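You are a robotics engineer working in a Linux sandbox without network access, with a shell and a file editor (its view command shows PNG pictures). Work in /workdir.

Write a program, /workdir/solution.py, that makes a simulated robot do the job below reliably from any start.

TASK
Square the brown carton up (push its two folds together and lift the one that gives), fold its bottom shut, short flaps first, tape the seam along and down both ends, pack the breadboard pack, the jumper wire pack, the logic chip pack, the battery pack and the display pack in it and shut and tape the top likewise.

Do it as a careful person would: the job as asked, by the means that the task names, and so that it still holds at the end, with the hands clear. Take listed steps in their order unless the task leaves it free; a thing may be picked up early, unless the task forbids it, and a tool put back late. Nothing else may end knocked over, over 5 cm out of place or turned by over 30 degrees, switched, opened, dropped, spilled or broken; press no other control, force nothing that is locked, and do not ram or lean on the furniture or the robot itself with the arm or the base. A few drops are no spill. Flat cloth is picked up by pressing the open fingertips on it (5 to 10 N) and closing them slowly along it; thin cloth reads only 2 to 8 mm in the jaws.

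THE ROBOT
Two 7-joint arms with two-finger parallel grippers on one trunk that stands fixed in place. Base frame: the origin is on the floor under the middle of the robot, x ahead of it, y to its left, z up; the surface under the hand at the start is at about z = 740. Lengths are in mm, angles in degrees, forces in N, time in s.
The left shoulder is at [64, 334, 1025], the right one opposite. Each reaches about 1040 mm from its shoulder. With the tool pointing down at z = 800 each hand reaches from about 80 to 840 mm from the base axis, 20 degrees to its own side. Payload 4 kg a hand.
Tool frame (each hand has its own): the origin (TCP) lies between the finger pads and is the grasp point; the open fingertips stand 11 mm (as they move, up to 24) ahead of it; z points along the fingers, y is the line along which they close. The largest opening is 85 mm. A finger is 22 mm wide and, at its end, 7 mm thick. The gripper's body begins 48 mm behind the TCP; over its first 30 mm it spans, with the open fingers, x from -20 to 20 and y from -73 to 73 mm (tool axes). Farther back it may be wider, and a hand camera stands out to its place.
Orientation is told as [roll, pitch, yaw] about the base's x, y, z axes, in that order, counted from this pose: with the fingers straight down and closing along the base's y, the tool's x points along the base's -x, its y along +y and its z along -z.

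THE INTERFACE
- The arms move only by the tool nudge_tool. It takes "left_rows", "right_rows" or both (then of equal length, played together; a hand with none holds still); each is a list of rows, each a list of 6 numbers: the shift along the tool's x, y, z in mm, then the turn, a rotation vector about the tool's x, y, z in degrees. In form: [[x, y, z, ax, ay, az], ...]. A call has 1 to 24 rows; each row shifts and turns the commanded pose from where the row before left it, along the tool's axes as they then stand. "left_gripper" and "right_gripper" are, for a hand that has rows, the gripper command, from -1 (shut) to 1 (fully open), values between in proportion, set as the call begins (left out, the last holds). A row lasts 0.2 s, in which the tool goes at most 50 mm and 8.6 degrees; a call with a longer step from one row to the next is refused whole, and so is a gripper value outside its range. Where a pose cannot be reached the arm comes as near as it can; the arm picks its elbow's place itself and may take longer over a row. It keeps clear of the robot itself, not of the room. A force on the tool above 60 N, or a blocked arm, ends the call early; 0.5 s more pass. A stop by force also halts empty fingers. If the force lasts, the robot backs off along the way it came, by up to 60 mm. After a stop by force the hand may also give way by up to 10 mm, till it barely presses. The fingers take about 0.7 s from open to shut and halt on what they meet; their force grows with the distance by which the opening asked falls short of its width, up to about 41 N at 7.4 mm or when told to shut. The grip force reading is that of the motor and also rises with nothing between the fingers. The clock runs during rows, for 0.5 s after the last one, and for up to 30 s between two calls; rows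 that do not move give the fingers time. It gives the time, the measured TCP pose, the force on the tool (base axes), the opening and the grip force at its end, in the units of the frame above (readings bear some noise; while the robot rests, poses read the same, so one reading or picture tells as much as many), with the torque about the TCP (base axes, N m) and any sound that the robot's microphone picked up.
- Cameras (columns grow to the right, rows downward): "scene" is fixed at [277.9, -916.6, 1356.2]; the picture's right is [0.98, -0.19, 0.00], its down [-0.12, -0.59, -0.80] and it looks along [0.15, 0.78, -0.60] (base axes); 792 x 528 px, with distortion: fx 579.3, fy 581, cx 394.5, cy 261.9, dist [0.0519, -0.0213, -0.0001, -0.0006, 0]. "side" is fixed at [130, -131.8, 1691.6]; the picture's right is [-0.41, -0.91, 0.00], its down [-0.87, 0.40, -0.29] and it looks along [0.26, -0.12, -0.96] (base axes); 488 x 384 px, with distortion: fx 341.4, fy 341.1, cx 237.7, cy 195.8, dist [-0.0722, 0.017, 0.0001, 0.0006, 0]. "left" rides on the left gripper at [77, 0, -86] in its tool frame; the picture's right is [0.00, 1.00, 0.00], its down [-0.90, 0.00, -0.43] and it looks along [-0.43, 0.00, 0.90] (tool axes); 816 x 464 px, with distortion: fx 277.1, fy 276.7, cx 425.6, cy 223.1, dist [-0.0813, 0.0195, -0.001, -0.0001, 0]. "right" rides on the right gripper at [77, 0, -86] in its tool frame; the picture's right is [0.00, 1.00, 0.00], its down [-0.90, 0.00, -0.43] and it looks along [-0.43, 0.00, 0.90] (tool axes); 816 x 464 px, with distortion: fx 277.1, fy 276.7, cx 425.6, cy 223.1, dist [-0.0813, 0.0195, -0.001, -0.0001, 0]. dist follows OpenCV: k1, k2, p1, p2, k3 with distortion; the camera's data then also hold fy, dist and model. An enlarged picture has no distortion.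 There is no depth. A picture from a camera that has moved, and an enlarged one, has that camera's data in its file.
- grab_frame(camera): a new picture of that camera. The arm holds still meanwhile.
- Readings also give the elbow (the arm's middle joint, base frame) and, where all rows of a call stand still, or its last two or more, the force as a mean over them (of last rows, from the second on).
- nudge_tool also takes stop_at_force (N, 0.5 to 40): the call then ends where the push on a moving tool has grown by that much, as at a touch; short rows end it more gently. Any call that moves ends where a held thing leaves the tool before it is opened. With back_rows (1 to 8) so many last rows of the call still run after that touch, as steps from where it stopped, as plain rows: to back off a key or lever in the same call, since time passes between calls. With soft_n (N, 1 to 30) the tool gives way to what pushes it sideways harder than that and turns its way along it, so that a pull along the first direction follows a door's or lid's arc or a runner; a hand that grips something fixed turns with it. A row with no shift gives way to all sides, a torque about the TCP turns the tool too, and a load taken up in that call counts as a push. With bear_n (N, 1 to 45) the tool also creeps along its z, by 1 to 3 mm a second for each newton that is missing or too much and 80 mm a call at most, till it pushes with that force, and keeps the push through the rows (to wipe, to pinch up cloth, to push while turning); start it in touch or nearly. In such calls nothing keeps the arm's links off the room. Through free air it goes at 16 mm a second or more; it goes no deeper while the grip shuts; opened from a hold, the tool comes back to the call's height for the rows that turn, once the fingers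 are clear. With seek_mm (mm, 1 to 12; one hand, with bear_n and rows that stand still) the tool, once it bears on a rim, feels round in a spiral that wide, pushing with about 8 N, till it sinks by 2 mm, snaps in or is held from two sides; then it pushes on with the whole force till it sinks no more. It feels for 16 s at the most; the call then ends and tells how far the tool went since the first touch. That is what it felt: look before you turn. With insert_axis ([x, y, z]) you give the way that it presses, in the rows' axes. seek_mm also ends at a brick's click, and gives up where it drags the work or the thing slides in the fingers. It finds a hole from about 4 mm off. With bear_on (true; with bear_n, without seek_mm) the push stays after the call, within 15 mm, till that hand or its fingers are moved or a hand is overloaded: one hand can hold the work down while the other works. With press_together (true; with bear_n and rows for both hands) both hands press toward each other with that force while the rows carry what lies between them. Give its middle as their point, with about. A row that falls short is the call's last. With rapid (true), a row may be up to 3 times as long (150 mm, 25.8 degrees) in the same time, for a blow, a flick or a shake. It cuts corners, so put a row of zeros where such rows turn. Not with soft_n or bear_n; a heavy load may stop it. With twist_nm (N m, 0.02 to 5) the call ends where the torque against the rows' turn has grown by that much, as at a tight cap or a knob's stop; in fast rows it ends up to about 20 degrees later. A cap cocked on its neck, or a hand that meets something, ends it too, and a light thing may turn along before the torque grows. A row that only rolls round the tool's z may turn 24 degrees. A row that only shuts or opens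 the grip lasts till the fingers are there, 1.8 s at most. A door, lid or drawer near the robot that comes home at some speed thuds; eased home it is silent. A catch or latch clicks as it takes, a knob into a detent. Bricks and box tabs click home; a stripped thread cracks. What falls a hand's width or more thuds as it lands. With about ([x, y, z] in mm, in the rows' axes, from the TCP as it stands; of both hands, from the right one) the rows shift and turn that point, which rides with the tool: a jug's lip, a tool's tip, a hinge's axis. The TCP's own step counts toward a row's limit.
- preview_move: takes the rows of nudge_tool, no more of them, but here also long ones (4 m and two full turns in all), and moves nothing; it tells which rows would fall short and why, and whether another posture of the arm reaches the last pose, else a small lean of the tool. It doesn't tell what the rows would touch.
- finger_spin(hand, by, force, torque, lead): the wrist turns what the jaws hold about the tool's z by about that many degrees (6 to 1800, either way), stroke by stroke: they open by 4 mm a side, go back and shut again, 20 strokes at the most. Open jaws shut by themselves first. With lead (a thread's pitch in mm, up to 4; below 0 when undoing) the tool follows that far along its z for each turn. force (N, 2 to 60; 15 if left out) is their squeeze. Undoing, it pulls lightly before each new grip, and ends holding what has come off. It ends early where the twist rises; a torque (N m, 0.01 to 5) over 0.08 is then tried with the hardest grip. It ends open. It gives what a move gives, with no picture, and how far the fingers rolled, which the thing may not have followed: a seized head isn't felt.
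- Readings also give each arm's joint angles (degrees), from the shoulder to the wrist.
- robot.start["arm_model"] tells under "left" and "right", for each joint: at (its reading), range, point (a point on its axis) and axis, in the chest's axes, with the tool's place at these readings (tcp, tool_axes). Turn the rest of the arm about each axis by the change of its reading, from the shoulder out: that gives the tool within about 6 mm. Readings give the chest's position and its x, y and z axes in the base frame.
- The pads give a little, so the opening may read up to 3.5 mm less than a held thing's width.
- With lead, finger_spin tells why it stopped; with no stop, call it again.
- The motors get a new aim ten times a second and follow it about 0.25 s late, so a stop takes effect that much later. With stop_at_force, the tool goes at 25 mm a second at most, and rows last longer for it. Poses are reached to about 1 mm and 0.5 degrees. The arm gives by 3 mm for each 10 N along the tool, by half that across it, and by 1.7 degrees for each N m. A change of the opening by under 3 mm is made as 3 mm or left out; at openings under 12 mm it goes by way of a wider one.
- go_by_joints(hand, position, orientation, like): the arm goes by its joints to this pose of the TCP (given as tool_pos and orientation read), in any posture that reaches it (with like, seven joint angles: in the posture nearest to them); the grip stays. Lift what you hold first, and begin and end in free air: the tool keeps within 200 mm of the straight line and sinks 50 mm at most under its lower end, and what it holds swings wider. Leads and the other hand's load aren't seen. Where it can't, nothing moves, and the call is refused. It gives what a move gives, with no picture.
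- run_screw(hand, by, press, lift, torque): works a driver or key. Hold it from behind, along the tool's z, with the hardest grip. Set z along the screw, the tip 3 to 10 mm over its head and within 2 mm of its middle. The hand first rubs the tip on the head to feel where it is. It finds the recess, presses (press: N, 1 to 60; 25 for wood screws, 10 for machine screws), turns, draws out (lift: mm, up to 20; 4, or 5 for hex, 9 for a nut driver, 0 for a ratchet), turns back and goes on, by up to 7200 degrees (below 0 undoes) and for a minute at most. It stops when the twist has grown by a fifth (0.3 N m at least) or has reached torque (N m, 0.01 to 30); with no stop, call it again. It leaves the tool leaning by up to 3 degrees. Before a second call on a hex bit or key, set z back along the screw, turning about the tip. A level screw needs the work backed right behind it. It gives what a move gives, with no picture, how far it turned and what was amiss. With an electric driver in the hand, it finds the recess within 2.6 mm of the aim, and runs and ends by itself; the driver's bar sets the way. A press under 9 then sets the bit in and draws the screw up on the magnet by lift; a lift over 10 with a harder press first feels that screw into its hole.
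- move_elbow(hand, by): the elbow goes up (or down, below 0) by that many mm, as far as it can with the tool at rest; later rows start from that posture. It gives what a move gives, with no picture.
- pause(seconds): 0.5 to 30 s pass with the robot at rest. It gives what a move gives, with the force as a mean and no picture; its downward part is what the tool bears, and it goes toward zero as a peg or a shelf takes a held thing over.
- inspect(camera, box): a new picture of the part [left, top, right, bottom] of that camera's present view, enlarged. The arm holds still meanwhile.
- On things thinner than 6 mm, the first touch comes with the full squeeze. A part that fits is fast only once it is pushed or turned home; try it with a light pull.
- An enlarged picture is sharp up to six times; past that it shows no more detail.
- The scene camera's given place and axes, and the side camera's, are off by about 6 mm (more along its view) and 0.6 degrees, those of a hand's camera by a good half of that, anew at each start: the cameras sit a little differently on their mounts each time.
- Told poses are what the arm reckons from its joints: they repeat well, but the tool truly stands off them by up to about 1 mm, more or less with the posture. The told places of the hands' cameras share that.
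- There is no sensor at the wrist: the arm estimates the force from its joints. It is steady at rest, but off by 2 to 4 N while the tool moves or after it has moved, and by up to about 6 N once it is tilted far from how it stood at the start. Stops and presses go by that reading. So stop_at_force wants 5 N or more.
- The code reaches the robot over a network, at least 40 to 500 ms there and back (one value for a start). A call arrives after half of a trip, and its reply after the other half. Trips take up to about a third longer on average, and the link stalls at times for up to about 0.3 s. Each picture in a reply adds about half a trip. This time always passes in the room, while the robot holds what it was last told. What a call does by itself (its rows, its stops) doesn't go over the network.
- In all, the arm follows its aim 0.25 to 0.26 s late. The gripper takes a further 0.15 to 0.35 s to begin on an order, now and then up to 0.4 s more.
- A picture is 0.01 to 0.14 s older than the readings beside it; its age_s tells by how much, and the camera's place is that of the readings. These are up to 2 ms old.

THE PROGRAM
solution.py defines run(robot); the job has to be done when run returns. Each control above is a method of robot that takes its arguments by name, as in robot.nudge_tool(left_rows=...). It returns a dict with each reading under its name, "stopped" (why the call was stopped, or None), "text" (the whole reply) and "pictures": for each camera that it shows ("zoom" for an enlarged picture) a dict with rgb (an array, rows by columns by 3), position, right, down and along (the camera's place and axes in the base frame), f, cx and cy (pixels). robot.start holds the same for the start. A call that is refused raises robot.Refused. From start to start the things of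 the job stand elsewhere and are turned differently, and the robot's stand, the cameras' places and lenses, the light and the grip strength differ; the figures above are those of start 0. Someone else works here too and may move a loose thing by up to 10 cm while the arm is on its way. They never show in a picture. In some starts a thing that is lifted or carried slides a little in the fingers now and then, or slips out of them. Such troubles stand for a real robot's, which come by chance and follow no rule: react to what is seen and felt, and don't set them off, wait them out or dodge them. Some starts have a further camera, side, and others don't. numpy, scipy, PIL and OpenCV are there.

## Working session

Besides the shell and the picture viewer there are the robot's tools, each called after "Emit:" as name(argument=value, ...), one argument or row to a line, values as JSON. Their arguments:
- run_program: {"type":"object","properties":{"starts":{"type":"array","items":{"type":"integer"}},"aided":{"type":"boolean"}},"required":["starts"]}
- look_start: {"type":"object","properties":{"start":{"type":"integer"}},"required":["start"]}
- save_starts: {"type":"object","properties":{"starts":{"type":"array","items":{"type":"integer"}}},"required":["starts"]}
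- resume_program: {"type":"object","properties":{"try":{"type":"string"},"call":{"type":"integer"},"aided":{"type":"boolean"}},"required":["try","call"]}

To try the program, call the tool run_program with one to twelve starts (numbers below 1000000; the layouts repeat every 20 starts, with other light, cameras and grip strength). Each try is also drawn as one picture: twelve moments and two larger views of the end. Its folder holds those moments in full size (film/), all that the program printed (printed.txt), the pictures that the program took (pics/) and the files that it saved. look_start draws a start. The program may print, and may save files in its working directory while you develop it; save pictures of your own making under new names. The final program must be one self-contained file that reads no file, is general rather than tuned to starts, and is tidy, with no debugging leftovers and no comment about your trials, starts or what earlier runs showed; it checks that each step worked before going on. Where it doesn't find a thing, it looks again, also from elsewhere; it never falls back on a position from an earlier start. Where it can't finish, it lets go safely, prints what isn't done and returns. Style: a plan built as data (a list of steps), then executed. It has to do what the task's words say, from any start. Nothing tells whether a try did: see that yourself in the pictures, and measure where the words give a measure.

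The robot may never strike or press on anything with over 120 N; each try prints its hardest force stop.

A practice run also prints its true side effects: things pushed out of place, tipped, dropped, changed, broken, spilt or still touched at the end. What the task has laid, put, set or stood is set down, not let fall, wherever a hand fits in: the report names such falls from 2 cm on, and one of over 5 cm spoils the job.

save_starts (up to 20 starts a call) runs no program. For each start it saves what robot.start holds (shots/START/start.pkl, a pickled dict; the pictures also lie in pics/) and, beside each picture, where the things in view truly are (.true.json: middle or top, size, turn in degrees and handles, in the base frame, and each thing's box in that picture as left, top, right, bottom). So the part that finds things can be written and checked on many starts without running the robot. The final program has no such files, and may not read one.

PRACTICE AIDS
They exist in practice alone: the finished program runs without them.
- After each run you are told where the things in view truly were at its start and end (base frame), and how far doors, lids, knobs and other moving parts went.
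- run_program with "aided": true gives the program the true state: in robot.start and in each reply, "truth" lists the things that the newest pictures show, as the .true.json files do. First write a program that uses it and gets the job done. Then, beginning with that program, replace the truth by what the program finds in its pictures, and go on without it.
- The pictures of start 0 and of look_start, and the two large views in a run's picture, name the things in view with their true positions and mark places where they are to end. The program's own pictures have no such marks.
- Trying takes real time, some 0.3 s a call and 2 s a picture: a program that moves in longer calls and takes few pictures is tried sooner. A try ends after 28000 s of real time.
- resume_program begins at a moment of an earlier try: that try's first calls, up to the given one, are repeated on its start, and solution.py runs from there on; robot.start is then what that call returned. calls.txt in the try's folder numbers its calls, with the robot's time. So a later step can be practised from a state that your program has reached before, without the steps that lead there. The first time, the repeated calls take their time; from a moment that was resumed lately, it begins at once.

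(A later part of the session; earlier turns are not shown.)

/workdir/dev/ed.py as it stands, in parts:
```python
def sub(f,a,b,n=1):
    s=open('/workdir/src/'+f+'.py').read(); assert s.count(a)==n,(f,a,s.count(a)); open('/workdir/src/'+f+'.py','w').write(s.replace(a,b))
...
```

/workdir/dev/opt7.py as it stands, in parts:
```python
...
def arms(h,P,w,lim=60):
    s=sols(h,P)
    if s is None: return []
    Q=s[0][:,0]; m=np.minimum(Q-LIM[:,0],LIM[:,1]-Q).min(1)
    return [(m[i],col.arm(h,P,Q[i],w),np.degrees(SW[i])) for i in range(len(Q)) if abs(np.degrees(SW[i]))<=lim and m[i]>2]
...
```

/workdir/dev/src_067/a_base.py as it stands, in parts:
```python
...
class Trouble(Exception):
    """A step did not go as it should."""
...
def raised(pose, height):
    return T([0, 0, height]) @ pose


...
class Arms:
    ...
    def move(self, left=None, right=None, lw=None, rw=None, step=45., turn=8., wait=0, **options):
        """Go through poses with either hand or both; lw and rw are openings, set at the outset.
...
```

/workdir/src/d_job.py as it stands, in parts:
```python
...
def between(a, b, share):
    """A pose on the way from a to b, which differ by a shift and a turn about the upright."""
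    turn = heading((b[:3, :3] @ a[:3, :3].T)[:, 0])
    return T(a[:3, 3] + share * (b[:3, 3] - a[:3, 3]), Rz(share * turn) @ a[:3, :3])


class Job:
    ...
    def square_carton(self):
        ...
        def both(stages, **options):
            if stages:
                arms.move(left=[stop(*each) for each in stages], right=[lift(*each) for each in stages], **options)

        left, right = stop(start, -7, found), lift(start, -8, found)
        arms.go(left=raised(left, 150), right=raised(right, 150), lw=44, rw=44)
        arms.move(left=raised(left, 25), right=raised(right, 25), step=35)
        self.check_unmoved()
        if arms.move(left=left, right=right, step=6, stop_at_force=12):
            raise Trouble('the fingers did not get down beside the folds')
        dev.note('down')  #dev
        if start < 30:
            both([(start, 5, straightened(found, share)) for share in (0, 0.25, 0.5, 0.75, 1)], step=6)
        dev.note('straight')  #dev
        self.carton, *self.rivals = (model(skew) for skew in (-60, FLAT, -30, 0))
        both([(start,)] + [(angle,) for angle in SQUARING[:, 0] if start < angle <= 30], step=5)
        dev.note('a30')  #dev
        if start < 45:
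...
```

```bash
cd /workdir && ls runs | tail -20; for r in runs/068_* runs/067_start132 runs/067_start135 runs/067_start139; do echo "## $r"; grep -E "^(a30|a45|a100|a110|alone|a130|a135|released|trouble|TROUBLE)" $r/log.txt | cut -c1-200 | head -9; done
```

```text
065_start9
066_start0
066_start1
067_start130
067_start131
067_start132
067_start133
067_start134
067_start135
067_start136
067_start137
067_start138
067_start139
067_start140
067_start141
068_start112
068_start13
068_start132
068_start135
068_start139
## runs/068_start112
a30 #35 t70 |l d(3.1,7.2,-1.0) F(1,12,3) w44 |r d(2.0,-4.4,2.5) F(-1,-10,1) w44 | C(429,-278,742)y-99 t0 lw=28
a45 #36 t71 |l d(1.5,5.7,-3.0) F(0,10,-2) w44 |r d(3.0,-3.5,2.9) F(0,-10,5) w44 | C(426,-289,742)y-98 t0 lw=40
a100 #37 t74 |l d(3.3,8.0,-2.1) F(1,11,-0) w45 |r d(6.5,1.7,17.6) F(1,-1,45) w48 | C(422,-332,748)y-98 t3 lw=96
a110 #39 t77 |l d(1.7,1.6,0.8) F(1,6,-1) w44 |r d(-0.0,-1.8,0.7) F(2,-5,7) w44 | C(417,-349,749)y-98 t4 lw=118
alone #40 t80 |l d(-0.1,-1.0,2.2) F(-1,0,-1) w44 |r d(0.2,0.3,-0.9) F(2,-2,2) w44 | C(417,-347,742)y-98 t0 lw=114
a130 #41 t82 |l d(0.1,-1.3,1.8) F(-1,0,-1) w44 |r d(0.3,0.3,-1.4) F(3,-2,5) w44 | C(418,-343,742)y-98 t0 lw=132
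a135 #42 t84 |l d(0.0,0.0,0.0) F(-0,0,-1) w44 |r d(0.0,0.0,0.0) F(2,-2,4) w44 | C(418,-342,742)y-98 t0 lw=135
released #44 t95 |l d(0.0,0.0,-0.1) F(0,-0,-0) w44 |r d(-0.3,0.1,0.1) F(-0,-2,1) w44 | C(418,-340,742)y-98 t0
## runs/068_start13
a30 #33 t78 |l d(1.1,6.6,0.0) F(0,11,2) w44 |r d(1.5,-4.9,1.7) F(1,-8,1) w44 | C(477,-196,742)y-86 t0 lw=28
a45 #34 t80 |l d(0.3,5.1,-1.9) F(0,7,-2) w44 |r d(1.1,-4.0,1.8) F(-1,-6,2) w44 | C(477,-208,742)y-86 t0 lw=40
a100 #35 t83 |l d(0.8,1.4,0.0) F(0,5,-3) w44 |r d(1.5,-3.0,2.7) F(-3,-3,5) w44 | C(480,-260,748)y-86 t3 lw=102
a110 #36 t85 |l d(0.4,0.5,0.5) F(-1,0,-3) w44 |r d(1.5,-0.8,2.4) F(-1,-0,6) w44 | C(480,-261,752)y-86 t6 lw=117
alone #37 t88 |l d(-0.6,0.6,0.5) F(1,-0,-2) w44 |r d(1.5,-0.5,0.8) F(-1,-0,1) w44 | C(480,-260,742)y-86 t0 lw=111
a130 #38 t91 |l d(-0.3,0.1,0.4) F(1,-1,-2) w44 |r d(1.3,-0.2,0.5) F(-2,2,4) w44 | C(479,-257,742)y-86 t0 lw=130
a135 #39 t93 |l d(0.0,0.0,0.0) F(1,0,-2) w44 |r d(0.0,0.0,0.0) F(-2,2,1) w44 | C(479,-255,742)y-85 t0 lw=135
released #41 t105 |l d(0.0,0.0,0.0) F(1,-2,-2) w44 |r d(-0.5,-0.4,-0.0) F(-0,-1,0) w44 | C(478,-253,742)y-85 t0 lw=92
## runs/068_start132
a30 #36 t69 |l d(3.1,7.2,-0.8) F(3,10,2) w44 |r d(-0.6,-4.9,2.3) F(-1,-9,1) w44 | C(428,-277,742)y-98 t0 lw=28
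a45 #37 t71 |l d(2.0,5.6,-2.6) F(0,6,-0) w44 |r d(-0.4,-4.1,2.7) F(-1,-7,3) w44 | C(426,-289,742)y-98 t0 lw=40
a100 #38 t74 |l d(1.3,1.7,0.5) F(1,5,1) w44 |r d(-0.6,-2.2,3.5) F(-1,-3,9) w44 | C(418,-341,749)y-98 t4 lw=104
a110 #39 t75 |l d(0.8,0.0,0.2) F(-0,3,1) w44 |r d(-0.2,0.0,2.5) F(0,0,7) w44 | C(418,-343,754)y-98 t7 lw=118
alone #40 t78 |l d(0.2,0.3,1.0) F(0,0,0) w44 |r d(-0.1,-0.3,0.4) F(-0,0,2) w44 | C(417,-340,742)y-98 t0 lw=112
a130 #41 t80 |l d(0.3,-0.2,0.7) F(0,0,0) w44 |r d(-0.1,-0.1,0.4) F(-0,1,2) w44 | C(418,-338,742)y-98 t0 lw=130
a135 #42 t82 |l d(0.0,0.0,0.0) F(-0,0,1) w44 |r d(0.0,0.0,0.0) F(-0,1,2) w44 | C(418,-336,742)y-98 t0 lw=135
released #44 t93 |l d(0.0,0.0,0.0) F(1,2,1) w44 |r d(-0.7,-0.7,-0.1) F(0,1,1) w44 | C(419,-333,742)y-98 t0
## runs/068_start135
a30 #33 t72 |l d(1.7,7.9,-0.5) F(3,11,1) w45 |r d(-0.2,-4.5,1.9) F(1,-8,4) w44 | lw=27
a45 #34 t74 |l d(1.6,6.4,-0.9) F(3,10,-1) w44 |r d(-0.1,-3.6,1.8) F(1,-6,3) w44 | lw=40
a100 #35 t78 |l d(0.1,1.5,-0.2) F(3,8,0) w44 |r d(1.2,-2.3,8.8) F(1,-8,21) w45 | lw=100
a110 #36 t79 |l d(-0.2,1.2,-0.0) F(1,0,-2) w44 |r d(1.1,-1.0,2.0) F(-0,-2,4) w44 | lw=117
alone #37 t83 |l d(-0.3,0.3,0.1) F(-1,-1,-2) w44 |r d(1.1,-0.2,0.8) F(0,-1,2) w44 | lw=112
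a130 #38 t86 |l d(-0.2,0.3,0.1) F(-1,-1,-2) w44 |r d(0.5,-0.2,0.7) F(-1,-1,3) w44 | lw=130
a135 #39 t88 |l d(0.0,0.0,0.0) F(-1,-1,-2) w44 |r d(0.0,0.0,0.0) F(-0,-0,4) w44 | lw=135
released #41 t99 |l d(0.0,0.0,0.0) F(-1,-0,-1) w44 |r d(-0.8,-0.2,0.6) F(0,0,1) w44 | lw=92
## runs/068_start139
a30 #33 t69 |l d(3.4,9.2,-1.0) F(2,12,3) w44 |r d(0.2,-4.5,0.6) F(-0,-12,1) w44 | lw=28
a45 #34 t70 |l d(2.1,7.6,-2.2) F(1,10,-2) w44 |r d(0.0,-3.5,0.9) F(-1,-10,4) w44 | lw=40
a100 #35 t73 |l d(2.4,3.3,0.1) F(-1,9,-0) w44 |r d(0.9,-0.8,1.9) F(-0,-9,8) w44 | lw=105
a110 #36 t75 |l d(-0.5,0.2,-0.8) F(-0,4,-0) w44 |r d(0.7,1.8,-0.1) F(1,-4,3) w44 | lw=122
alone #37 t78 |l d(-0.4,0.2,0.4) F(-0,0,-0) w44 |r d(0.8,1.9,-2.5) F(-0,-2,-0) w44 | lw=115
a130 #38 t80 |l d(-0.4,-0.1,0.2) F(-0,1,-0) w44 |r d(0.1,2.0,-2.8) F(-1,-2,-2) w44 | lw=132
a135 #39 t82 |l d(0.0,0.0,0.0) F(-1,1,-0) w44 |r d(0.0,0.0,0.0) F(0,-2,-1) w44 | lw=135
released #41 t93 |l d(0.0,0.0,-0.1) F(-0,0,1) w44 |r d(0.7,-0.5,0.4) F(1,-2,-2) w44 | lw=92
## runs/067_start132
a30 #36 t72 |l d(2.8,6.2,-0.2) F(1,10,3) w44 |r d(0.1,-3.7,2.9) F(-1,-6,2) w44 | 
a45 #37 t74 |l d(0.7,3.4,-2.1) F(0,5,1) w44 |r d(0.1,-1.9,1.7) F(-0,-3,1) w44 | 
a100 #38 t76 |l d(2.8,6.2,-1.1) F(2,10,1) w44 |r d(1.6,1.4,17.0) F(-1,2,42) w46 | 
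TROUBLE the arm was stopped: stopped in row 3 (right hand): the force on the tool passed its limit at 60 N (the readings are from after the stop); the commanded pose is now the measured one ['square_c
trouble #39 t78 |l d(0.0,0.0,0.0) F(0,4,1) w44 |r d(0.0,0.0,0.0) F(-0,-1,2) w44 |  [37.3, 55.7, -11.8, 82.7, -31.6, 28.3, -98.3] [27.1, 30.1, 13.2, 114.0, 38.2, 61.9, -138.5]
a30 #52 t100 |l d(0.6,2.8,-0.2) F(0,4,2) w44 |r d(-0.3,-1.2,0.7) F(-1,-2,2) w44 | 
a45 #53 t101 |l d(0.3,1.9,-1.1) F(0,4,1) w44 |r d(-0.2,-0.3,0.8) F(-0,-3,3) w44 | 
a100 #54 t104 |l d(2.1,2.7,0.2) F(1,8,1) w44 |r d(0.2,-1.4,3.3) F(-0,-4,8) w44 | 
a110 #55 t106 |l d(1.0,1.3,-0.0) F(1,5,-2) w44 |r d(0.9,1.1,3.3) F(-0,1,8) w44 | 
## runs/067_start135
a30 #33 t71 |l d(2.6,7.0,-0.8) F(3,11,1) w44 |r d(0.6,-3.7,0.4) F(-0,-8,2) w44 | 
a45 #34 t73 |l d(0.8,3.8,-0.8) F(2,6,-2) w44 |r d(1.2,-2.2,0.6) F(-0,-6,3) w44 | 
a100 #35 t76 |l d(3.2,7.2,-0.9) F(3,12,1) w45 |r d(2.5,0.5,16.8) F(-1,-0,40) w47 | 
a110 #36 t78 |l d(0.2,0.7,-0.5) F(2,2,-1) w44 |r d(1.4,-0.2,2.0) F(0,-2,4) w44 | 
alone #37 t81 |l d(-0.3,0.0,0.6) F(1,0,-1) w44 |r d(1.1,-0.2,0.3) F(0,-2,1) w44 | 
a130 #38 t83 |l d(-0.2,-0.5,0.1) F(1,0,-1) w44 |r d(1.7,-0.1,0.1) F(1,-2,2) w44 | 
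a135 #39 t85 |l d(0.0,0.0,0.0) F(0,0,-1) w44 |r d(0.0,0.0,0.0) F(0,-1,2) w44 | 
released #41 t97 |l d(0.1,0.0,-0.2) F(1,1,-1) w44 |r d(-0.5,-0.1,0.7) F(1,0,0) w44 | 
## runs/067_start139
a30 #33 t71 |l d(2.6,7.3,-0.8) F(2,9,1) w44 |r d(-0.5,-4.2,2.0) F(-2,-8,-0) w44 | 
a45 #34 t72 |l d(0.8,3.6,-1.8) F(-0,5,-2) w44 |r d(-0.7,-2.6,1.9) F(0,-6,0) w44 | 
a100 #35 t76 |l d(3.0,7.8,-2.5) F(1,12,1) w45 |r d(1.6,0.8,17.3) F(-2,-4,39) w47 | 
a110 #37 t79 |l d(3.0,3.5,0.2) F(-1,9,-1) w44 |r d(-0.6,-1.4,2.5) F(0,-7,7) w42 | 
alone #38 t82 |l d(-0.2,-1.0,1.1) F(-0,1,1) w44 |r d(0.3,0.9,-1.3) F(0,-2,1) w39 | 
a130 #39 t85 |l d(-0.2,-1.0,1.1) F(-0,1,1) w44 |r d(-0.2,0.8,-0.5) F(-1,-3,-0) w44 | 
a135 #40 t86 |l d(0.0,0.0,0.0) F(-0,0,1) w44 |r d(0.0,0.0,0.0) F(-0,-2,-1) w44 | 
released #42 t97 |l d(0.0,0.0,0.0) F(-0,0,1) w44 |r d(-0.3,-0.6,0.3) F(1,-2,-2) w44 | 
```

```bash
cd /workdir && cat dev/m_sq.py; cat > dev/p.py <<'EOF'
from ed import *
between('d_job',"    (2, 22, 0, 0, 6, 0)","    (100, 1, 30, 42","""    (2, 22, 0, 0, 8, 0), (4, 25, 0, 0, 8, 0), (7, 22, 0, 0, 9, 0), (12, 16, 0, 0, 9, 0), (20, 10, 0, 0, 9, 0),
    (30, 6, 0, 0, 9, 0), (45, 2, 8, 4, 12, 0), (60, 2, 15, 10, 15, 0), (75, 2, 22, 15, 17, 0), (90, 2, 28, 24, 18, 0),
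""")
EOF
cat dev/ed.py; cd dev && ../py p.py; cd .. ; sed -n 10,14p src/d_job.py
```

```text
def setup(job):
    dev.last=1
def sub(f,a,b,n=1):
    s=open('/workdir/src/'+f+'.py').read(); assert s.count(a)==n,(f,a,s.count(a)); open('/workdir/src/'+f+'.py','w').write(s.replace(a,b))
def between(f,a,b,new):
    s=open('/workdir/src/'+f+'.py').read(); i=s.index(a); j=s.index(b,i); open('/workdir/src/'+f+'.py','w').write(s[:i]+new+s[j:])
SQUARING = np.array([   # the walls' angle, the push, the hands' leans, the right tips' depth and their press
    (2, 22, 0, 0, 8, 0), (4, 25, 0, 0, 8, 0), (7, 22, 0, 0, 9, 0), (12, 16, 0, 0, 9, 0), (20, 10, 0, 0, 9, 0),
    (30, 6, 0, 0, 9, 0), (45, 2, 8, 4, 12, 0), (60, 2, 15, 10, 15, 0), (75, 2, 22, 15, 17, 0), (90, 2, 28, 24, 18, 0),
    (100, 1, 30, 42, 19, 5), (110, 1, 30, 47, 19, 9), (120, 1, 30, 47, 20, 9)], float)
```

```bash
cd /workdir && cat > dev/p.py <<'EOF'
from ed import *
sub('d_job',"if arms.move(left=left, right=right, step=6, stop_at_force=12):\n            raise Trouble('the fingers did not get down beside","if arms.move(left=left, right=raised(right, 2), step=6, stop_at_force=12):\n            raise Trouble('the fingers did not get down beside")
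EOF
cd dev && ../py p.py; cd .. && ./build dev/m_sq.py
```

```text
(no output)
```

Emit:
run_program(
  starts=[112,132,135,139,15,19],
  aided=true,
)

```text
start 112: the program ran to its end; ended at 107 s after 48 calls; force stops 0; side effects: none; picture: runs/069_start112/film.png
truly, at the start (base frame, mm): brown carton middle [438.0, -272.0, 742.0], turned -106.0 degrees; breadboard pack middle [383.0, 68.0, 753.0], turned -83.0 degrees; brown carton inside top [400.0, -261.0, 818.0], turned -106.0 degrees; jumper wire pack middle [384.0, -18.0, 758.0], turned -83.0 degrees; logic chip pack middle [497.0, 84.0, 756.0], turned -83.0 degrees; battery pack middle [486.0, -2.0, 757.0], turned -83.0 degrees; display pack middle [576.0, 9.0, 755.0], turned -83.0 degrees; brown carton back top flap middle [476.0, -440.0, 751.0], turned to 0.0 degrees (shut 90.0, open 0.0); brown carton back wall middle [395.0, -416.0, 751.0], turned to 178.0 degrees (shut 90.0, open 0.0); brown carton right top flap middle [463.0, -467.0, 744.0], turned to -0.0 degrees (shut 90.0, open 0.0); brown carton front top flap middle [518.0, -296.0, 742.0], turned to 0.0 degrees (shut 90.0, open 0.0); brown carton left top flap middle [523.0, -266.0, 748.0], turned to 0.0 degrees (shut 90.0, open 0.0); brown carton right wall middle [387.0, -445.0, 744.0], turned to 2.0 degrees (shut 90.0, open 0.0); brown carton left wall middle [446.0, -243.0, 748.0], turned to 2.0 degrees (shut 90.0, open 0.0); black goods tray middle [467.0, 38.0, 746.0], turned -83.0 degrees; brown carton back bottom flap middle [315.0, -392.0, 751.0], turned to 0.0 degrees (shut 90.0, open 0.0)
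truly, at the end (base frame, mm): brown carton middle [419.0, -334.0, 742.0], turned -98.0 degrees; breadboard pack middle [383.0, 68.0, 753.0], turned -83.0 degrees; brown carton inside top [379.0, -328.0, 818.0], turned -98.0 degrees; jumper wire pack middle [384.0, -18.0, 758.0], turned -83.0 degrees; logic chip pack middle [497.0, 84.0, 756.0], turned -83.0 degrees; battery pack middle [486.0, -2.0, 757.0], turned -83.0 degrees; display pack middle [576.0, 9.0, 755.0], turned -83.0 degrees; brown carton back bottom flap middle [336.0, -319.0, 895.0], turned to 0.0 degrees (shut 90.0, open 0.0); brown carton back wall middle [419.0, -331.0, 895.0], turned to 88.8 degrees (shut 90.0, open 0.0); brown carton left bottom flap middle [355.0, -215.0, 819.0], turned to -0.0 degrees (shut 90.0, open 0.0); brown carton left wall middle [434.0, -227.0, 819.0], turned to 91.2 degrees (shut 90.0, open 0.0); brown carton back top flap middle [502.0, -343.0, 895.0], turned to 0.0 degrees (shut 90.0, open 0.0); brown carton right top flap middle [483.0, -450.0, 819.0], turned to -0.0 degrees (shut 90.0, open 0.0); brown carton left top flap middle [513.0, -238.0, 819.0], turned to -0.0 degrees (shut 90.0, open 0.0); brown carton right wall middle [403.0, -438.0, 819.0], turned to 91.2 degrees (shut 90.0, open 0.0); brown carton right bottom flap middle [324.0, -427.0, 819.0], turned to -0.0 degrees (shut 90.0, open 0.0)
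truly, parts that move: brown carton back top flap turns from 90 (shut) to 0 (open) degrees: 0 at the start, 0 to 0 on the way, 0 at the end; brown carton back wall turns from 90 (shut) to 0 (open) degrees: 178 at the start, 45.2 to 178 on the way, 88.8 at the end; brown carton right top flap turns from 90 (shut) to 0 (open) degrees: -0 at the start, -0 to -0 on the way, -0 at the end; brown carton front top flap turns from 90 (shut) to 0 (open) degrees: 0 at the start, 0 to 0 on the way, 0 at the end; brown carton left top flap turns from 90 (shut) to 0 (open) degrees: 0 at the start, 0 to 0 on the way, -0 at the end; brown carton right wall turns from 90 (shut) to 0 (open) degrees: 2 at the start, 2 to 91.2 on the way, 91.2 at the end; brown carton left wall turns from 90 (shut) to 0 (open) degrees: 2 at the start, 2 to 134.8 on the way, 91.2 at the end; brown carton back bottom flap turns from 90 (shut) to 0 (open) degrees: 0 at the start, 0 to 0 on the way, 0 at the end
The carton is packed, and taped at the bottom and at the top.

start 132: the program ran to its end; ended at 104 s after 48 calls; force stops 0; side effects: none; picture: runs/069_start132/film.png
truly, at the start (base frame, mm): brown carton middle [438.0, -272.0, 742.0], turned -106.0 degrees; breadboard pack middle [383.0, 68.0, 753.0], turned -83.0 degrees; brown carton inside top [400.0, -261.0, 818.0], turned -106.0 degrees; jumper wire pack middle [384.0, -18.0, 758.0], turned -83.0 degrees; logic chip pack middle [497.0, 84.0, 756.0], turned -83.0 degrees; battery pack middle [486.0, -2.0, 757.0], turned -83.0 degrees; display pack middle [576.0, 9.0, 755.0], turned -83.0 degrees; orange resistor module middle [578.0, 198.0, 767.0], turned -90.0 degrees; link module middle [629.0,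 198.0, 767.0], turned -90.0 degrees; black goods tray middle [467.0, 38.0, 746.0], turned -83.0 degrees; brown resistor module middle [578.0, 243.0, 767.0], turned -90.0 degrees; link module middle [629.0, 243.0, 767.0], turned -90.0 degrees; transistor module middle [680.0, 198.0, 767.0], turned -90.0 degrees; brown carton back top flap middle [476.0, -439.0, 751.0], turned to 0.0 degrees (shut 90.0, open 0.0); transistor module middle [578.0, 288.0, 767.0], turned -90.0 degrees; orange resistor module middle [680.0, 243.0, 767.0], turned -90.0 degrees
truly, at the end (base frame, mm): brown carton middle [416.0, -335.0, 742.0], turned -98.0 degrees; breadboard pack middle [383.0, 68.0, 753.0], turned -83.0 degrees; brown carton inside top [377.0, -330.0, 818.0], turned -98.0 degrees; jumper wire pack middle [384.0, -18.0, 758.0], turned -83.0 degrees; logic chip pack middle [497.0, 84.0, 756.0], turned -83.0 degrees; battery pack middle [486.0, -2.0, 757.0], turned -83.0 degrees; display pack middle [576.0, 9.0, 755.0], turned -83.0 degrees; brown carton back bottom flap middle [333.0, -320.0, 895.0], turned to 0.0 degrees (shut 90.0, open 0.0); brown carton back wall middle [416.0, -332.0, 895.0], turned to 88.8 degrees (shut 90.0, open 0.0); brown carton left bottom flap middle [352.0, -217.0, 819.0], turned to -0.0 degrees (shut 90.0, open 0.0); brown carton left wall middle [431.0, -228.0, 819.0], turned to 91.2 degrees (shut 90.0, open 0.0); brown carton back top flap middle [499.0, -344.0, 895.0], turned to 0.0 degrees (shut 90.0, open 0.0); brown carton right top flap middle [480.0, -451.0, 819.0], turned to -0.0 degrees (shut 90.0, open 0.0); brown carton left top flap middle [510.0, -239.0, 819.0], turned to -0.0 degrees (shut 90.0, open 0.0); brown carton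 right wall middle [401.0, -440.0, 819.0], turned to 91.2 degrees (shut 90.0, open 0.0); brown carton right bottom flap middle [322.0, -428.0, 819.0], turned to -0.0 degrees (shut 90.0, open 0.0)
truly, parts that move: brown carton back top flap turns from 90 (shut) to 0 (open) degrees: 0 at the start, 0 to 0 on the way, 0 at the end; brown carton left bottom flap turns from 90 (shut) to 0 (open) degrees: 0 at the start, 0 to 0 on the way, -0 at the end; brown carton left wall turns from 90 (shut) to 0 (open) degrees: 2 at the start, 2 to 134.9 on the way, 91.2 at the end; brown carton front bottom flap turns from 90 (shut) to 0 (open) degrees: 0 at the start, 0 to 0.1 on the way, 0.1 at the end; brown carton back wall turns from 90 (shut) to 0 (open) degrees: 178 at the start, 45.1 to 178 on the way, 88.8 at the end; brown carton left top flap turns from 90 (shut) to 0 (open) degrees: 0 at the start, 0 to 0 on the way, -0 at the end; brown carton front top flap turns from 90 (shut) to 0 (open) degrees: 0 at the start, 0 to 0.1 on the way, 0 at the end; brown carton back bottom flap turns from 90 (shut) to 0 (open) degrees: 0 at the start, 0 to 0 on the way, 0 at the end
The carton is packed, and taped at the bottom and at the top.

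start 135: the program ran to its end; ended at 109 s after 45 calls; force stops 0; side effects: none; picture: runs/069_start135/film.png
truly, at the start (base frame, mm): brown carton middle [471.0, -154.0, 742.0], turned -110.0 degrees; breadboard pack middle [387.0, 160.0, 753.0], turned -95.0 degrees; brown carton inside top [433.0, -141.0, 818.0], turned -110.0 degrees; jumper wire pack middle [370.0, 76.0, 758.0], turned -95.0 degrees; logic chip pack middle [502.0, 152.0, 756.0], turned -95.0 degrees; battery pack middle [473.0, 70.0, 757.0], turned -95.0 degrees; display pack middle [564.0, 63.0, 755.0], turned -95.0 degrees; black goods tray middle [463.0, 113.0, 746.0], turned -95.0 degrees; brown carton back wall middle [420.0, -295.0, 751.0], turned to 178.0 degrees (shut 90.0, open 0.0); brown carton back top flap middle [499.0, -323.0, 751.0], turned to 0.0 degrees (shut 90.0, open 0.0); brown carton right wall middle [410.0, -324.0, 744.0], turned to 2.0 degrees (shut 90.0, open 0.0); brown carton right top flap middle [486.0, -350.0, 744.0], turned to -0.0 degrees (shut 90.0, open 0.0); brown carton back bottom flap middle [341.0, -267.0, 751.0], turned to 0.0 degrees (shut 90.0, open 0.0); brown carton right bottom flap middle [335.0, -297.0, 744.0], turned to -0.0 degrees (shut 90.0, open 0.0); brown carton front top flap middle [550.0, -182.0, 742.0], turned to 0.0 degrees (shut 90.0, open 0.0); brown carton left wall middle [481.0, -126.0, 748.0], turned to 2.0 degrees (shut 90.0, open 0.0)
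truly, at the end (base frame, mm): brown carton middle [441.0, -250.0, 742.0], turned -97.0 degrees; breadboard pack middle [387.0, 160.0, 753.0], turned -95.0 degrees; brown carton inside top [402.0, -245.0, 818.0], turned -97.0 degrees; jumper wire pack middle [370.0, 76.0, 758.0], turned -95.0 degrees; logic chip pack middle [502.0, 152.0, 756.0], turned -95.0 degrees; battery pack middle [473.0, 70.0, 757.0], turned -95.0 degrees; display pack middle [564.0, 63.0, 755.0], turned -95.0 degrees; brown carton back bottom flap middle [358.0, -234.0, 895.0], turned to 0.0 degrees (shut 90.0, open 0.0); brown carton back wall middle [442.0, -245.0, 895.0], turned to 88.3 degrees (shut 90.0, open 0.0); brown carton left bottom flap middle [376.0, -131.0, 819.0], turned to -0.0 degrees (shut 90.0, open 0.0); brown carton left wall middle [455.0, -142.0, 819.0], turned to 91.7 degrees (shut 90.0, open 0.0); brown carton back top flap middle [525.0, -256.0, 895.0], turned to 0.0 degrees (shut 90.0, open 0.0); brown carton right top flap middle [507.0, -364.0, 819.0], turned to -0.0 degrees (shut 90.0, open 0.0); brown carton left top flap middle [534.0, -152.0, 819.0], turned to -0.0 degrees (shut 90.0, open 0.0); brown carton right wall middle [427.0, -353.0, 819.0], turned to 91.7 degrees (shut 90.0, open 0.0); red tape gun middle [481.0, -563.0, 769.0], turned 0.0 degrees
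truly, parts that move: brown carton back wall turns from 90 (shut) to 0 (open) degrees: 178 at the start, 45.1 to 178 on the way, 88.3 at the end; brown carton back top flap turns from 90 (shut) to 0 (open) degrees: 0 at the start, 0 to 0 on the way, 0 at the end; brown carton right wall turns from 90 (shut) to 0 (open) degrees: 2 at the start, 2 to 134.9 on the way, 91.7 at the end; brown carton right top flap turns from 90 (shut) to 0 (open) degrees: -0 at the start, -0 to -0 on the way, -0 at the end; brown carton back bottom flap turns from 90 (shut) to 0 (open) degrees: 0 at the start, 0 to 0 on the way, 0 at the end; brown carton right bottom flap turns from 90 (shut) to 0 (open) degrees: -0 at the start, -0 to -0 on the way, -0 at the end; brown carton front top flap turns from 90 (shut) to 0 (open) degrees: 0 at the start, 0 to 0.1 on the way, 0.1 at the end; brown carton left wall turns from 90 (shut) to 0 (open) degrees: 2 at the start, 2 to 134.9 on the way, 91.7 at the end
The carton is packed, and taped at the bottom and at the top.

start 139: the program ran to its end; ended at 103 s after 45 calls; force stops 0; side effects: none; picture: runs/069_start139/film.png
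truly, at the start (base frame, mm): brown carton middle [480.0, -233.0, 742.0], turned -113.0 degrees; breadboard pack middle [434.0, 190.0, 753.0], turned -179.0 degrees; brown carton inside top [444.0, -217.0, 818.0], turned -113.0 degrees; jumper wire pack middle [349.0, 198.0, 758.0], turned -179.0 degrees; logic chip pack middle [439.0, 75.0, 756.0], turned -179.0 degrees; battery pack middle [354.0, 95.0, 757.0], turned -179.0 degrees; display pack middle [357.0, 4.0, 755.0], turned -179.0 degrees; brown carton back top flap middle [498.0, -404.0, 751.0], turned to 0.0 degrees (shut 90.0, open 0.0); brown carton right top flap middle [482.0, -430.0, 744.0], turned to -0.0 degrees (shut 90.0, open 0.0); brown carton back wall middle [421.0, -371.0, 751.0], turned to 178.0 degrees (shut 90.0, open 0.0); brown carton right wall middle [409.0, -399.0, 744.0], turned to 2.0 degrees (shut 90.0, open 0.0); black goods tray middle [396.0, 109.0, 746.0], turned -179.0 degrees; orange resistor module middle [528.0, 248.0, 767.0], turned -90.0 degrees; brown carton front top flap middle [557.0, -266.0, 742.0], turned to 0.0 degrees (shut 90.0, open 0.0); link module middle [579.0, 248.0, 767.0], turned -90.0 degrees; brown carton left top flap middle [566.0, -237.0, 748.0], turned to 0.0 degrees (shut 90.0, open 0.0)
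truly, at the end (base frame, mm): brown carton middle [451.0, -295.0, 742.0], turned -98.0 degrees; breadboard pack middle [434.0, 190.0, 753.0], turned -179.0 degrees; brown carton inside top [412.0, -289.0, 818.0], turned -98.0 degrees; jumper wire pack middle [349.0, 198.0, 758.0], turned -179.0 degrees; logic chip pack middle [439.0, 75.0, 756.0], turned -179.0 degrees; battery pack middle [354.0, 95.0, 757.0], turned -179.0 degrees; display pack middle [357.0, 4.0, 755.0], turned -179.0 degrees; brown carton back bottom flap middle [368.0, -279.0, 895.0], turned to 0.0 degrees (shut 90.0, open 0.0); brown carton back wall middle [451.0, -291.0, 895.0], turned to 88.5 degrees (shut 90.0, open 0.0); brown carton left bottom flap middle [386.0, -176.0, 819.0], turned to -0.0 degrees (shut 90.0, open 0.0); brown carton left wall middle [465.0, -187.0, 819.0], turned to 91.5 degrees (shut 90.0, open 0.0); brown carton back top flap middle [535.0, -302.0, 895.0], turned to 0.0 degrees (shut 90.0, open 0.0); brown carton right top flap middle [516.0, -409.0, 819.0], turned to -0.0 degrees (shut 90.0, open 0.0); brown carton left top flap middle [545.0, -197.0, 819.0], turned to -0.0 degrees (shut 90.0, open 0.0); brown carton right wall middle [437.0, -398.0, 819.0], turned to 91.5 degrees (shut 90.0, open 0.0); brown carton right bottom flap middle [358.0, -388.0, 819.0], turned to -0.0 degrees (shut 90.0, open 0.0)
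truly, parts that move: brown carton back top flap turns from 90 (shut) to 0 (open) degrees: 0 at the start, 0 to 0 on the way, 0 at the end; brown carton right top flap turns from 90 (shut) to 0 (open) degrees: -0 at the start, -0 to -0 on the way, -0 at the end; brown carton back wall turns from 90 (shut) to 0 (open) degrees: 178 at the start, 45.1 to 178 on the way, 88.5 at the end; brown carton right wall turns from 90 (shut) to 0 (open) degrees: 2 at the start, 2 to 134.9 on the way, 91.5 at the end; brown carton front top flap turns from 90 (shut) to 0 (open) degrees: 0 at the start, 0 to 0.1 on the way, 0.1 at the end; brown carton left top flap turns from 90 (shut) to 0 (open) degrees: 0 at the start, 0 to 0 on the way, -0 at the end; brown carton left bottom flap turns from 90 (shut) to 0 (open) degrees: 0 at the start, 0 to 0 on the way, -0 at the end; brown carton front bottom flap turns from 90 (shut) to 0 (open) degrees: 0 at the start, 0 to 0.1 on the way, 0.1 at the end
The carton is packed, and taped at the bottom and at the top.

start 15: the program ran to its end; ended at 104 s after 45 calls; force stops 0; side effects: none; picture: runs/069_start15/film.png
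truly, at the start (base frame, mm): brown carton middle [471.0, -154.0, 742.0], turned -110.0 degrees; breadboard pack middle [387.0, 159.0, 753.0], turned -95.0 degrees; brown carton inside top [433.0, -141.0, 818.0], turned -110.0 degrees; jumper wire pack middle [370.0, 76.0, 758.0], turned -95.0 degrees; logic chip pack middle [502.0, 152.0, 756.0], turned -95.0 degrees; battery pack middle [473.0, 70.0, 757.0], turned -95.0 degrees; display pack middle [564.0, 63.0, 755.0], turned -95.0 degrees; black goods tray middle [463.0, 113.0, 746.0], turned -95.0 degrees; brown carton left top flap middle [556.0, -153.0, 748.0], turned to 0.0 degrees (shut 90.0, open 0.0); brown carton front top flap middle [550.0, -182.0, 742.0], turned to 0.0 degrees (shut 90.0, open 0.0); brown carton left wall middle [481.0, -126.0, 748.0], turned to 2.0 degrees (shut 90.0, open 0.0); brown carton back top flap middle [499.0, -324.0, 751.0], turned to 0.0 degrees (shut 90.0, open 0.0); brown carton back wall middle [420.0, -295.0, 751.0], turned to 178.0 degrees (shut 90.0, open 0.0); brown carton right top flap middle [485.0, -351.0, 744.0], turned to -0.0 degrees (shut 90.0, open 0.0); brown carton right wall middle [410.0, -324.0, 744.0], turned to 2.0 degrees (shut 90.0, open 0.0); orange resistor module middle [578.0, 348.0, 767.0], turned -90.0 degrees
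truly, at the end (base frame, mm): brown carton middle [443.0, -251.0, 742.0], turned -98.0 degrees; breadboard pack middle [387.0, 159.0, 753.0], turned -95.0 degrees; brown carton inside top [403.0, -246.0, 818.0], turned -98.0 degrees; jumper wire pack middle [370.0, 76.0, 758.0], turned -95.0 degrees; logic chip pack middle [502.0, 152.0, 756.0], turned -95.0 degrees; battery pack middle [473.0, 70.0, 757.0], turned -95.0 degrees; display pack middle [564.0, 63.0, 755.0], turned -95.0 degrees; brown carton back bottom flap middle [360.0, -236.0, 895.0], turned to 0.0 degrees (shut 90.0, open 0.0); brown carton back wall middle [443.0, -247.0, 895.0], turned to 88.5 degrees (shut 90.0, open 0.0); brown carton left bottom flap middle [378.0, -132.0, 819.0], turned to -0.0 degrees (shut 90.0, open 0.0); brown carton left wall middle [457.0, -143.0, 819.0], turned to 91.5 degrees (shut 90.0, open 0.0); brown carton back top flap middle [526.0, -258.0, 895.0], turned to 0.0 degrees (shut 90.0, open 0.0); brown carton right top flap middle [507.0, -366.0, 819.0], turned to -0.0 degrees (shut 90.0, open 0.0); brown carton left top flap middle [537.0, -154.0, 819.0], turned to -0.0 degrees (shut 90.0, open 0.0); brown carton right wall middle [428.0, -355.0, 819.0], turned to 91.5 degrees (shut 90.0, open 0.0); red tape gun middle [481.0, -564.0, 769.0], turned 0.0 degrees
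truly, parts that move: brown carton left top flap turns from 90 (shut) to 0 (open) degrees: 0 at the start, 0 to 0 on the way, -0 at the end; brown carton front top flap turns from 90 (shut) to 0 (open) degrees: 0 at the start, 0 to 0.1 on the way, 0.1 at the end; brown carton left wall turns from 90 (shut) to 0 (open) degrees: 2 at the start, 2 to 134.9 on the way, 91.5 at the end; brown carton back top flap turns from 90 (shut) to 0 (open) degrees: 0 at the start, 0 to 0 on the way, 0 at the end; brown carton back wall turns from 90 (shut) to 0 (open) degrees: 178 at the start, 45.1 to 178 on the way, 88.5 at the end; brown carton right top flap turns from 90 (shut) to 0 (open) degrees: -0 at the start, -0 to -0 on the way, -0 at the end; brown carton right wall turns from 90 (shut) to 0 (open) degrees: 2 at the start, 2 to 134.9 on the way, 91.5 at the end; brown carton left bottom flap turns from 90 (shut) to 0 (open) degrees: 0 at the start, 0 to 0 on the way, -0 at the end
The carton is packed, and taped at the bottom and at the top.

start 19: the program ran to its end; ended at 102 s after 45 calls; force stops 0; side effects: none; picture: runs/069_start19/film.png
truly, at the start (base frame, mm): brown carton middle [480.0, -233.0, 742.0], turned -113.0 degrees; breadboard pack middle [434.0, 190.0, 753.0], turned -179.0 degrees; brown carton inside top [444.0, -217.0, 818.0], turned -113.0 degrees; jumper wire pack middle [349.0, 198.0, 758.0], turned -179.0 degrees; logic chip pack middle [439.0, 75.0, 756.0], turned -179.0 degrees; battery pack middle [354.0, 95.0, 757.0], turned -179.0 degrees; display pack middle [357.0, 4.0, 755.0], turned -179.0 degrees; orange resistor module middle [528.0, 248.0, 767.0], turned -90.0 degrees; link module middle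 [579.0, 248.0, 767.0], turned -90.0 degrees; brown resistor module middle [528.0, 293.0, 767.0], turned -90.0 degrees; transistor module middle [630.0, 248.0, 767.0], turned -90.0 degrees; link module middle [579.0, 293.0, 767.0], turned -90.0 degrees; orange resistor module middle [630.0, 293.0, 767.0], turned -90.0 degrees; transistor module middle [528.0, 338.0, 767.0], turned -90.0 degrees; black goods tray middle [396.0, 109.0, 746.0], turned -179.0 degrees; orange resistor module middle [579.0, 338.0, 767.0], turned -90.0 degrees
truly, at the end (base frame, mm): brown carton middle [453.0, -292.0, 742.0], turned -98.0 degrees; breadboard pack middle [434.0, 190.0, 753.0], turned -179.0 degrees; jumper wire pack middle [349.0, 198.0, 758.0], turned -179.0 degrees; logic chip pack middle [439.0, 75.0, 756.0], turned -179.0 degrees; battery pack middle [354.0, 95.0, 757.0], turned -179.0 degrees; display pack middle [357.0, 4.0, 755.0], turned -179.0 degrees; brown carton back bottom flap middle [370.0, -276.0, 895.0], turned to 0.0 degrees (shut 90.0, open 0.0); brown carton back wall middle [453.0, -288.0, 895.0], turned to 88.5 degrees (shut 90.0, open 0.0); brown carton left bottom flap middle [389.0, -173.0, 819.0], turned to -0.0 degrees (shut 90.0, open 0.0); brown carton left wall middle [468.0, -184.0, 819.0], turned to 91.5 degrees (shut 90.0, open 0.0); brown carton back top flap middle [536.0, -300.0, 895.0], turned to 0.0 degrees (shut 90.0, open 0.0); brown carton right top flap middle [517.0, -407.0, 819.0], turned to -0.0 degrees (shut 90.0, open 0.0); brown carton left top flap middle [547.0, -196.0, 819.0], turned to -0.0 degrees (shut 90.0, open 0.0); brown carton right wall middle [438.0, -396.0, 819.0], turned to 91.5 degrees (shut 90.0, open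 0.0); brown carton right bottom flap middle [359.0, -385.0, 819.0], turned to -0.0 degrees (shut 90.0, open 0.0); brown carton front bottom flap middle [370.0, -280.0, 742.0], turned to 0.1 degrees (shut 90.0, open 0.0)
truly, parts that move: brown carton left bottom flap turns from 90 (shut) to 0 (open) degrees: 0 at the start, 0 to 0 on the way, -0 at the end; brown carton front bottom flap turns from 90 (shut) to 0 (open) degrees: 0 at the start, 0 to 0.1 on the way, 0.1 at the end; brown carton left wall turns from 90 (shut) to 0 (open) degrees: 2 at the start, 2 to 134.9 on the way, 91.5 at the end; brown carton back top flap turns from 90 (shut) to 0 (open) degrees: 0 at the start, 0 to 0 on the way, 0 at the end; brown carton left top flap turns from 90 (shut) to 0 (open) degrees: 0 at the start, 0 to 0 on the way, -0 at the end; brown carton back wall turns from 90 (shut) to 0 (open) degrees: 178 at the start, 45.1 to 178 on the way, 88.5 at the end; brown carton front top flap turns from 90 (shut) to 0 (open) degrees: 0 at the start, 0 to 0.1 on the way, 0.1 at the end; brown carton back bottom flap turns from 90 (shut) to 0 (open) degrees: 0 at the start, 0 to 0 on the way, 0 at the end
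The carton is packed, and taped at the bottom and at the top.
```

```bash
cd /workdir && for r in runs/069_*; do echo "## $r"; grep -E "^(a45|a100|trouble|TROUBLE)" $r/log.txt | cut -c1-150 | head -9; done
```

```text
## runs/069_start112
a45 #37 t75 |l d(0.6,3.3,-1.9) F(0,6,-1) w44 |r d(0.4,-2.5,1.0) F(-2,-5,2) w44 | C(425,-292,743)y-99 t1 lw=43
a100 #38 t78 |l d(1.5,1.4,0.1) F(1,5,-2) w44 |r d(-0.2,-2.0,3.1) F(0,-6,10) w44 | C(418,-342,749)y-99 t4 lw=104
## runs/069_start132
a45 #37 t72 |l d(0.4,3.9,-2.5) F(-1,7,0) w44 |r d(-0.3,-2.6,1.3) F(-1,-5,3) w44 | C(424,-290,742)y-98 t0 lw=42
a100 #38 t75 |l d(1.0,2.2,0.2) F(0,8,-0) w44 |r d(-0.3,-1.5,3.5) F(-1,-3,10) w44 | C(416,-341,748)y-98 t4 lw=104
## runs/069_start135
a45 #34 t76 |l d(0.8,3.8,-0.8) F(2,8,1) w43 |r d(1.4,-2.3,1.2) F(1,-4,3) w44 | lw=43
a100 #35 t79 |l d(1.0,1.3,-0.1) F(2,6,-1) w43 |r d(2.0,-2.2,2.9) F(1,-4,8) w44 | lw=103
## runs/069_start139
a45 #34 t72 |l d(1.3,4.8,-2.2) F(1,7,-1) w44 |r d(1.0,-3.0,0.7) F(-0,-8,2) w44 | lw=42
a100 #35 t75 |l d(2.1,2.4,0.2) F(0,6,0) w44 |r d(1.1,-2.5,3.2) F(-0,-8,8) w44 | lw=104
## runs/069_start15
a45 #34 t72 |l d(0.9,3.0,-1.2) F(1,6,-0) w44 |r d(-0.1,-1.3,1.2) F(-2,-5,2) w44 | lw=44
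a100 #35 t75 |l d(1.3,1.2,0.9) F(2,5,-1) w44 |r d(0.7,-0.7,4.1) F(-2,-2,10) w45 | lw=104
## runs/069_start19
a45 #34 t70 |l d(1.6,4.5,-2.0) F(0,6,-2) w44 |r d(-0.2,-1.8,1.8) F(-3,-5,0) w44 | C(460,-248,743)y-98 t1 lw=42
a100 #35 t73 |l d(1.4,1.6,-0.4) F(2,4,-1) w44 |r d(-0.3,-1.5,4.6) F(1,-4,9) w44 | C(452,-299,748)y-98 t4 lw=103
```

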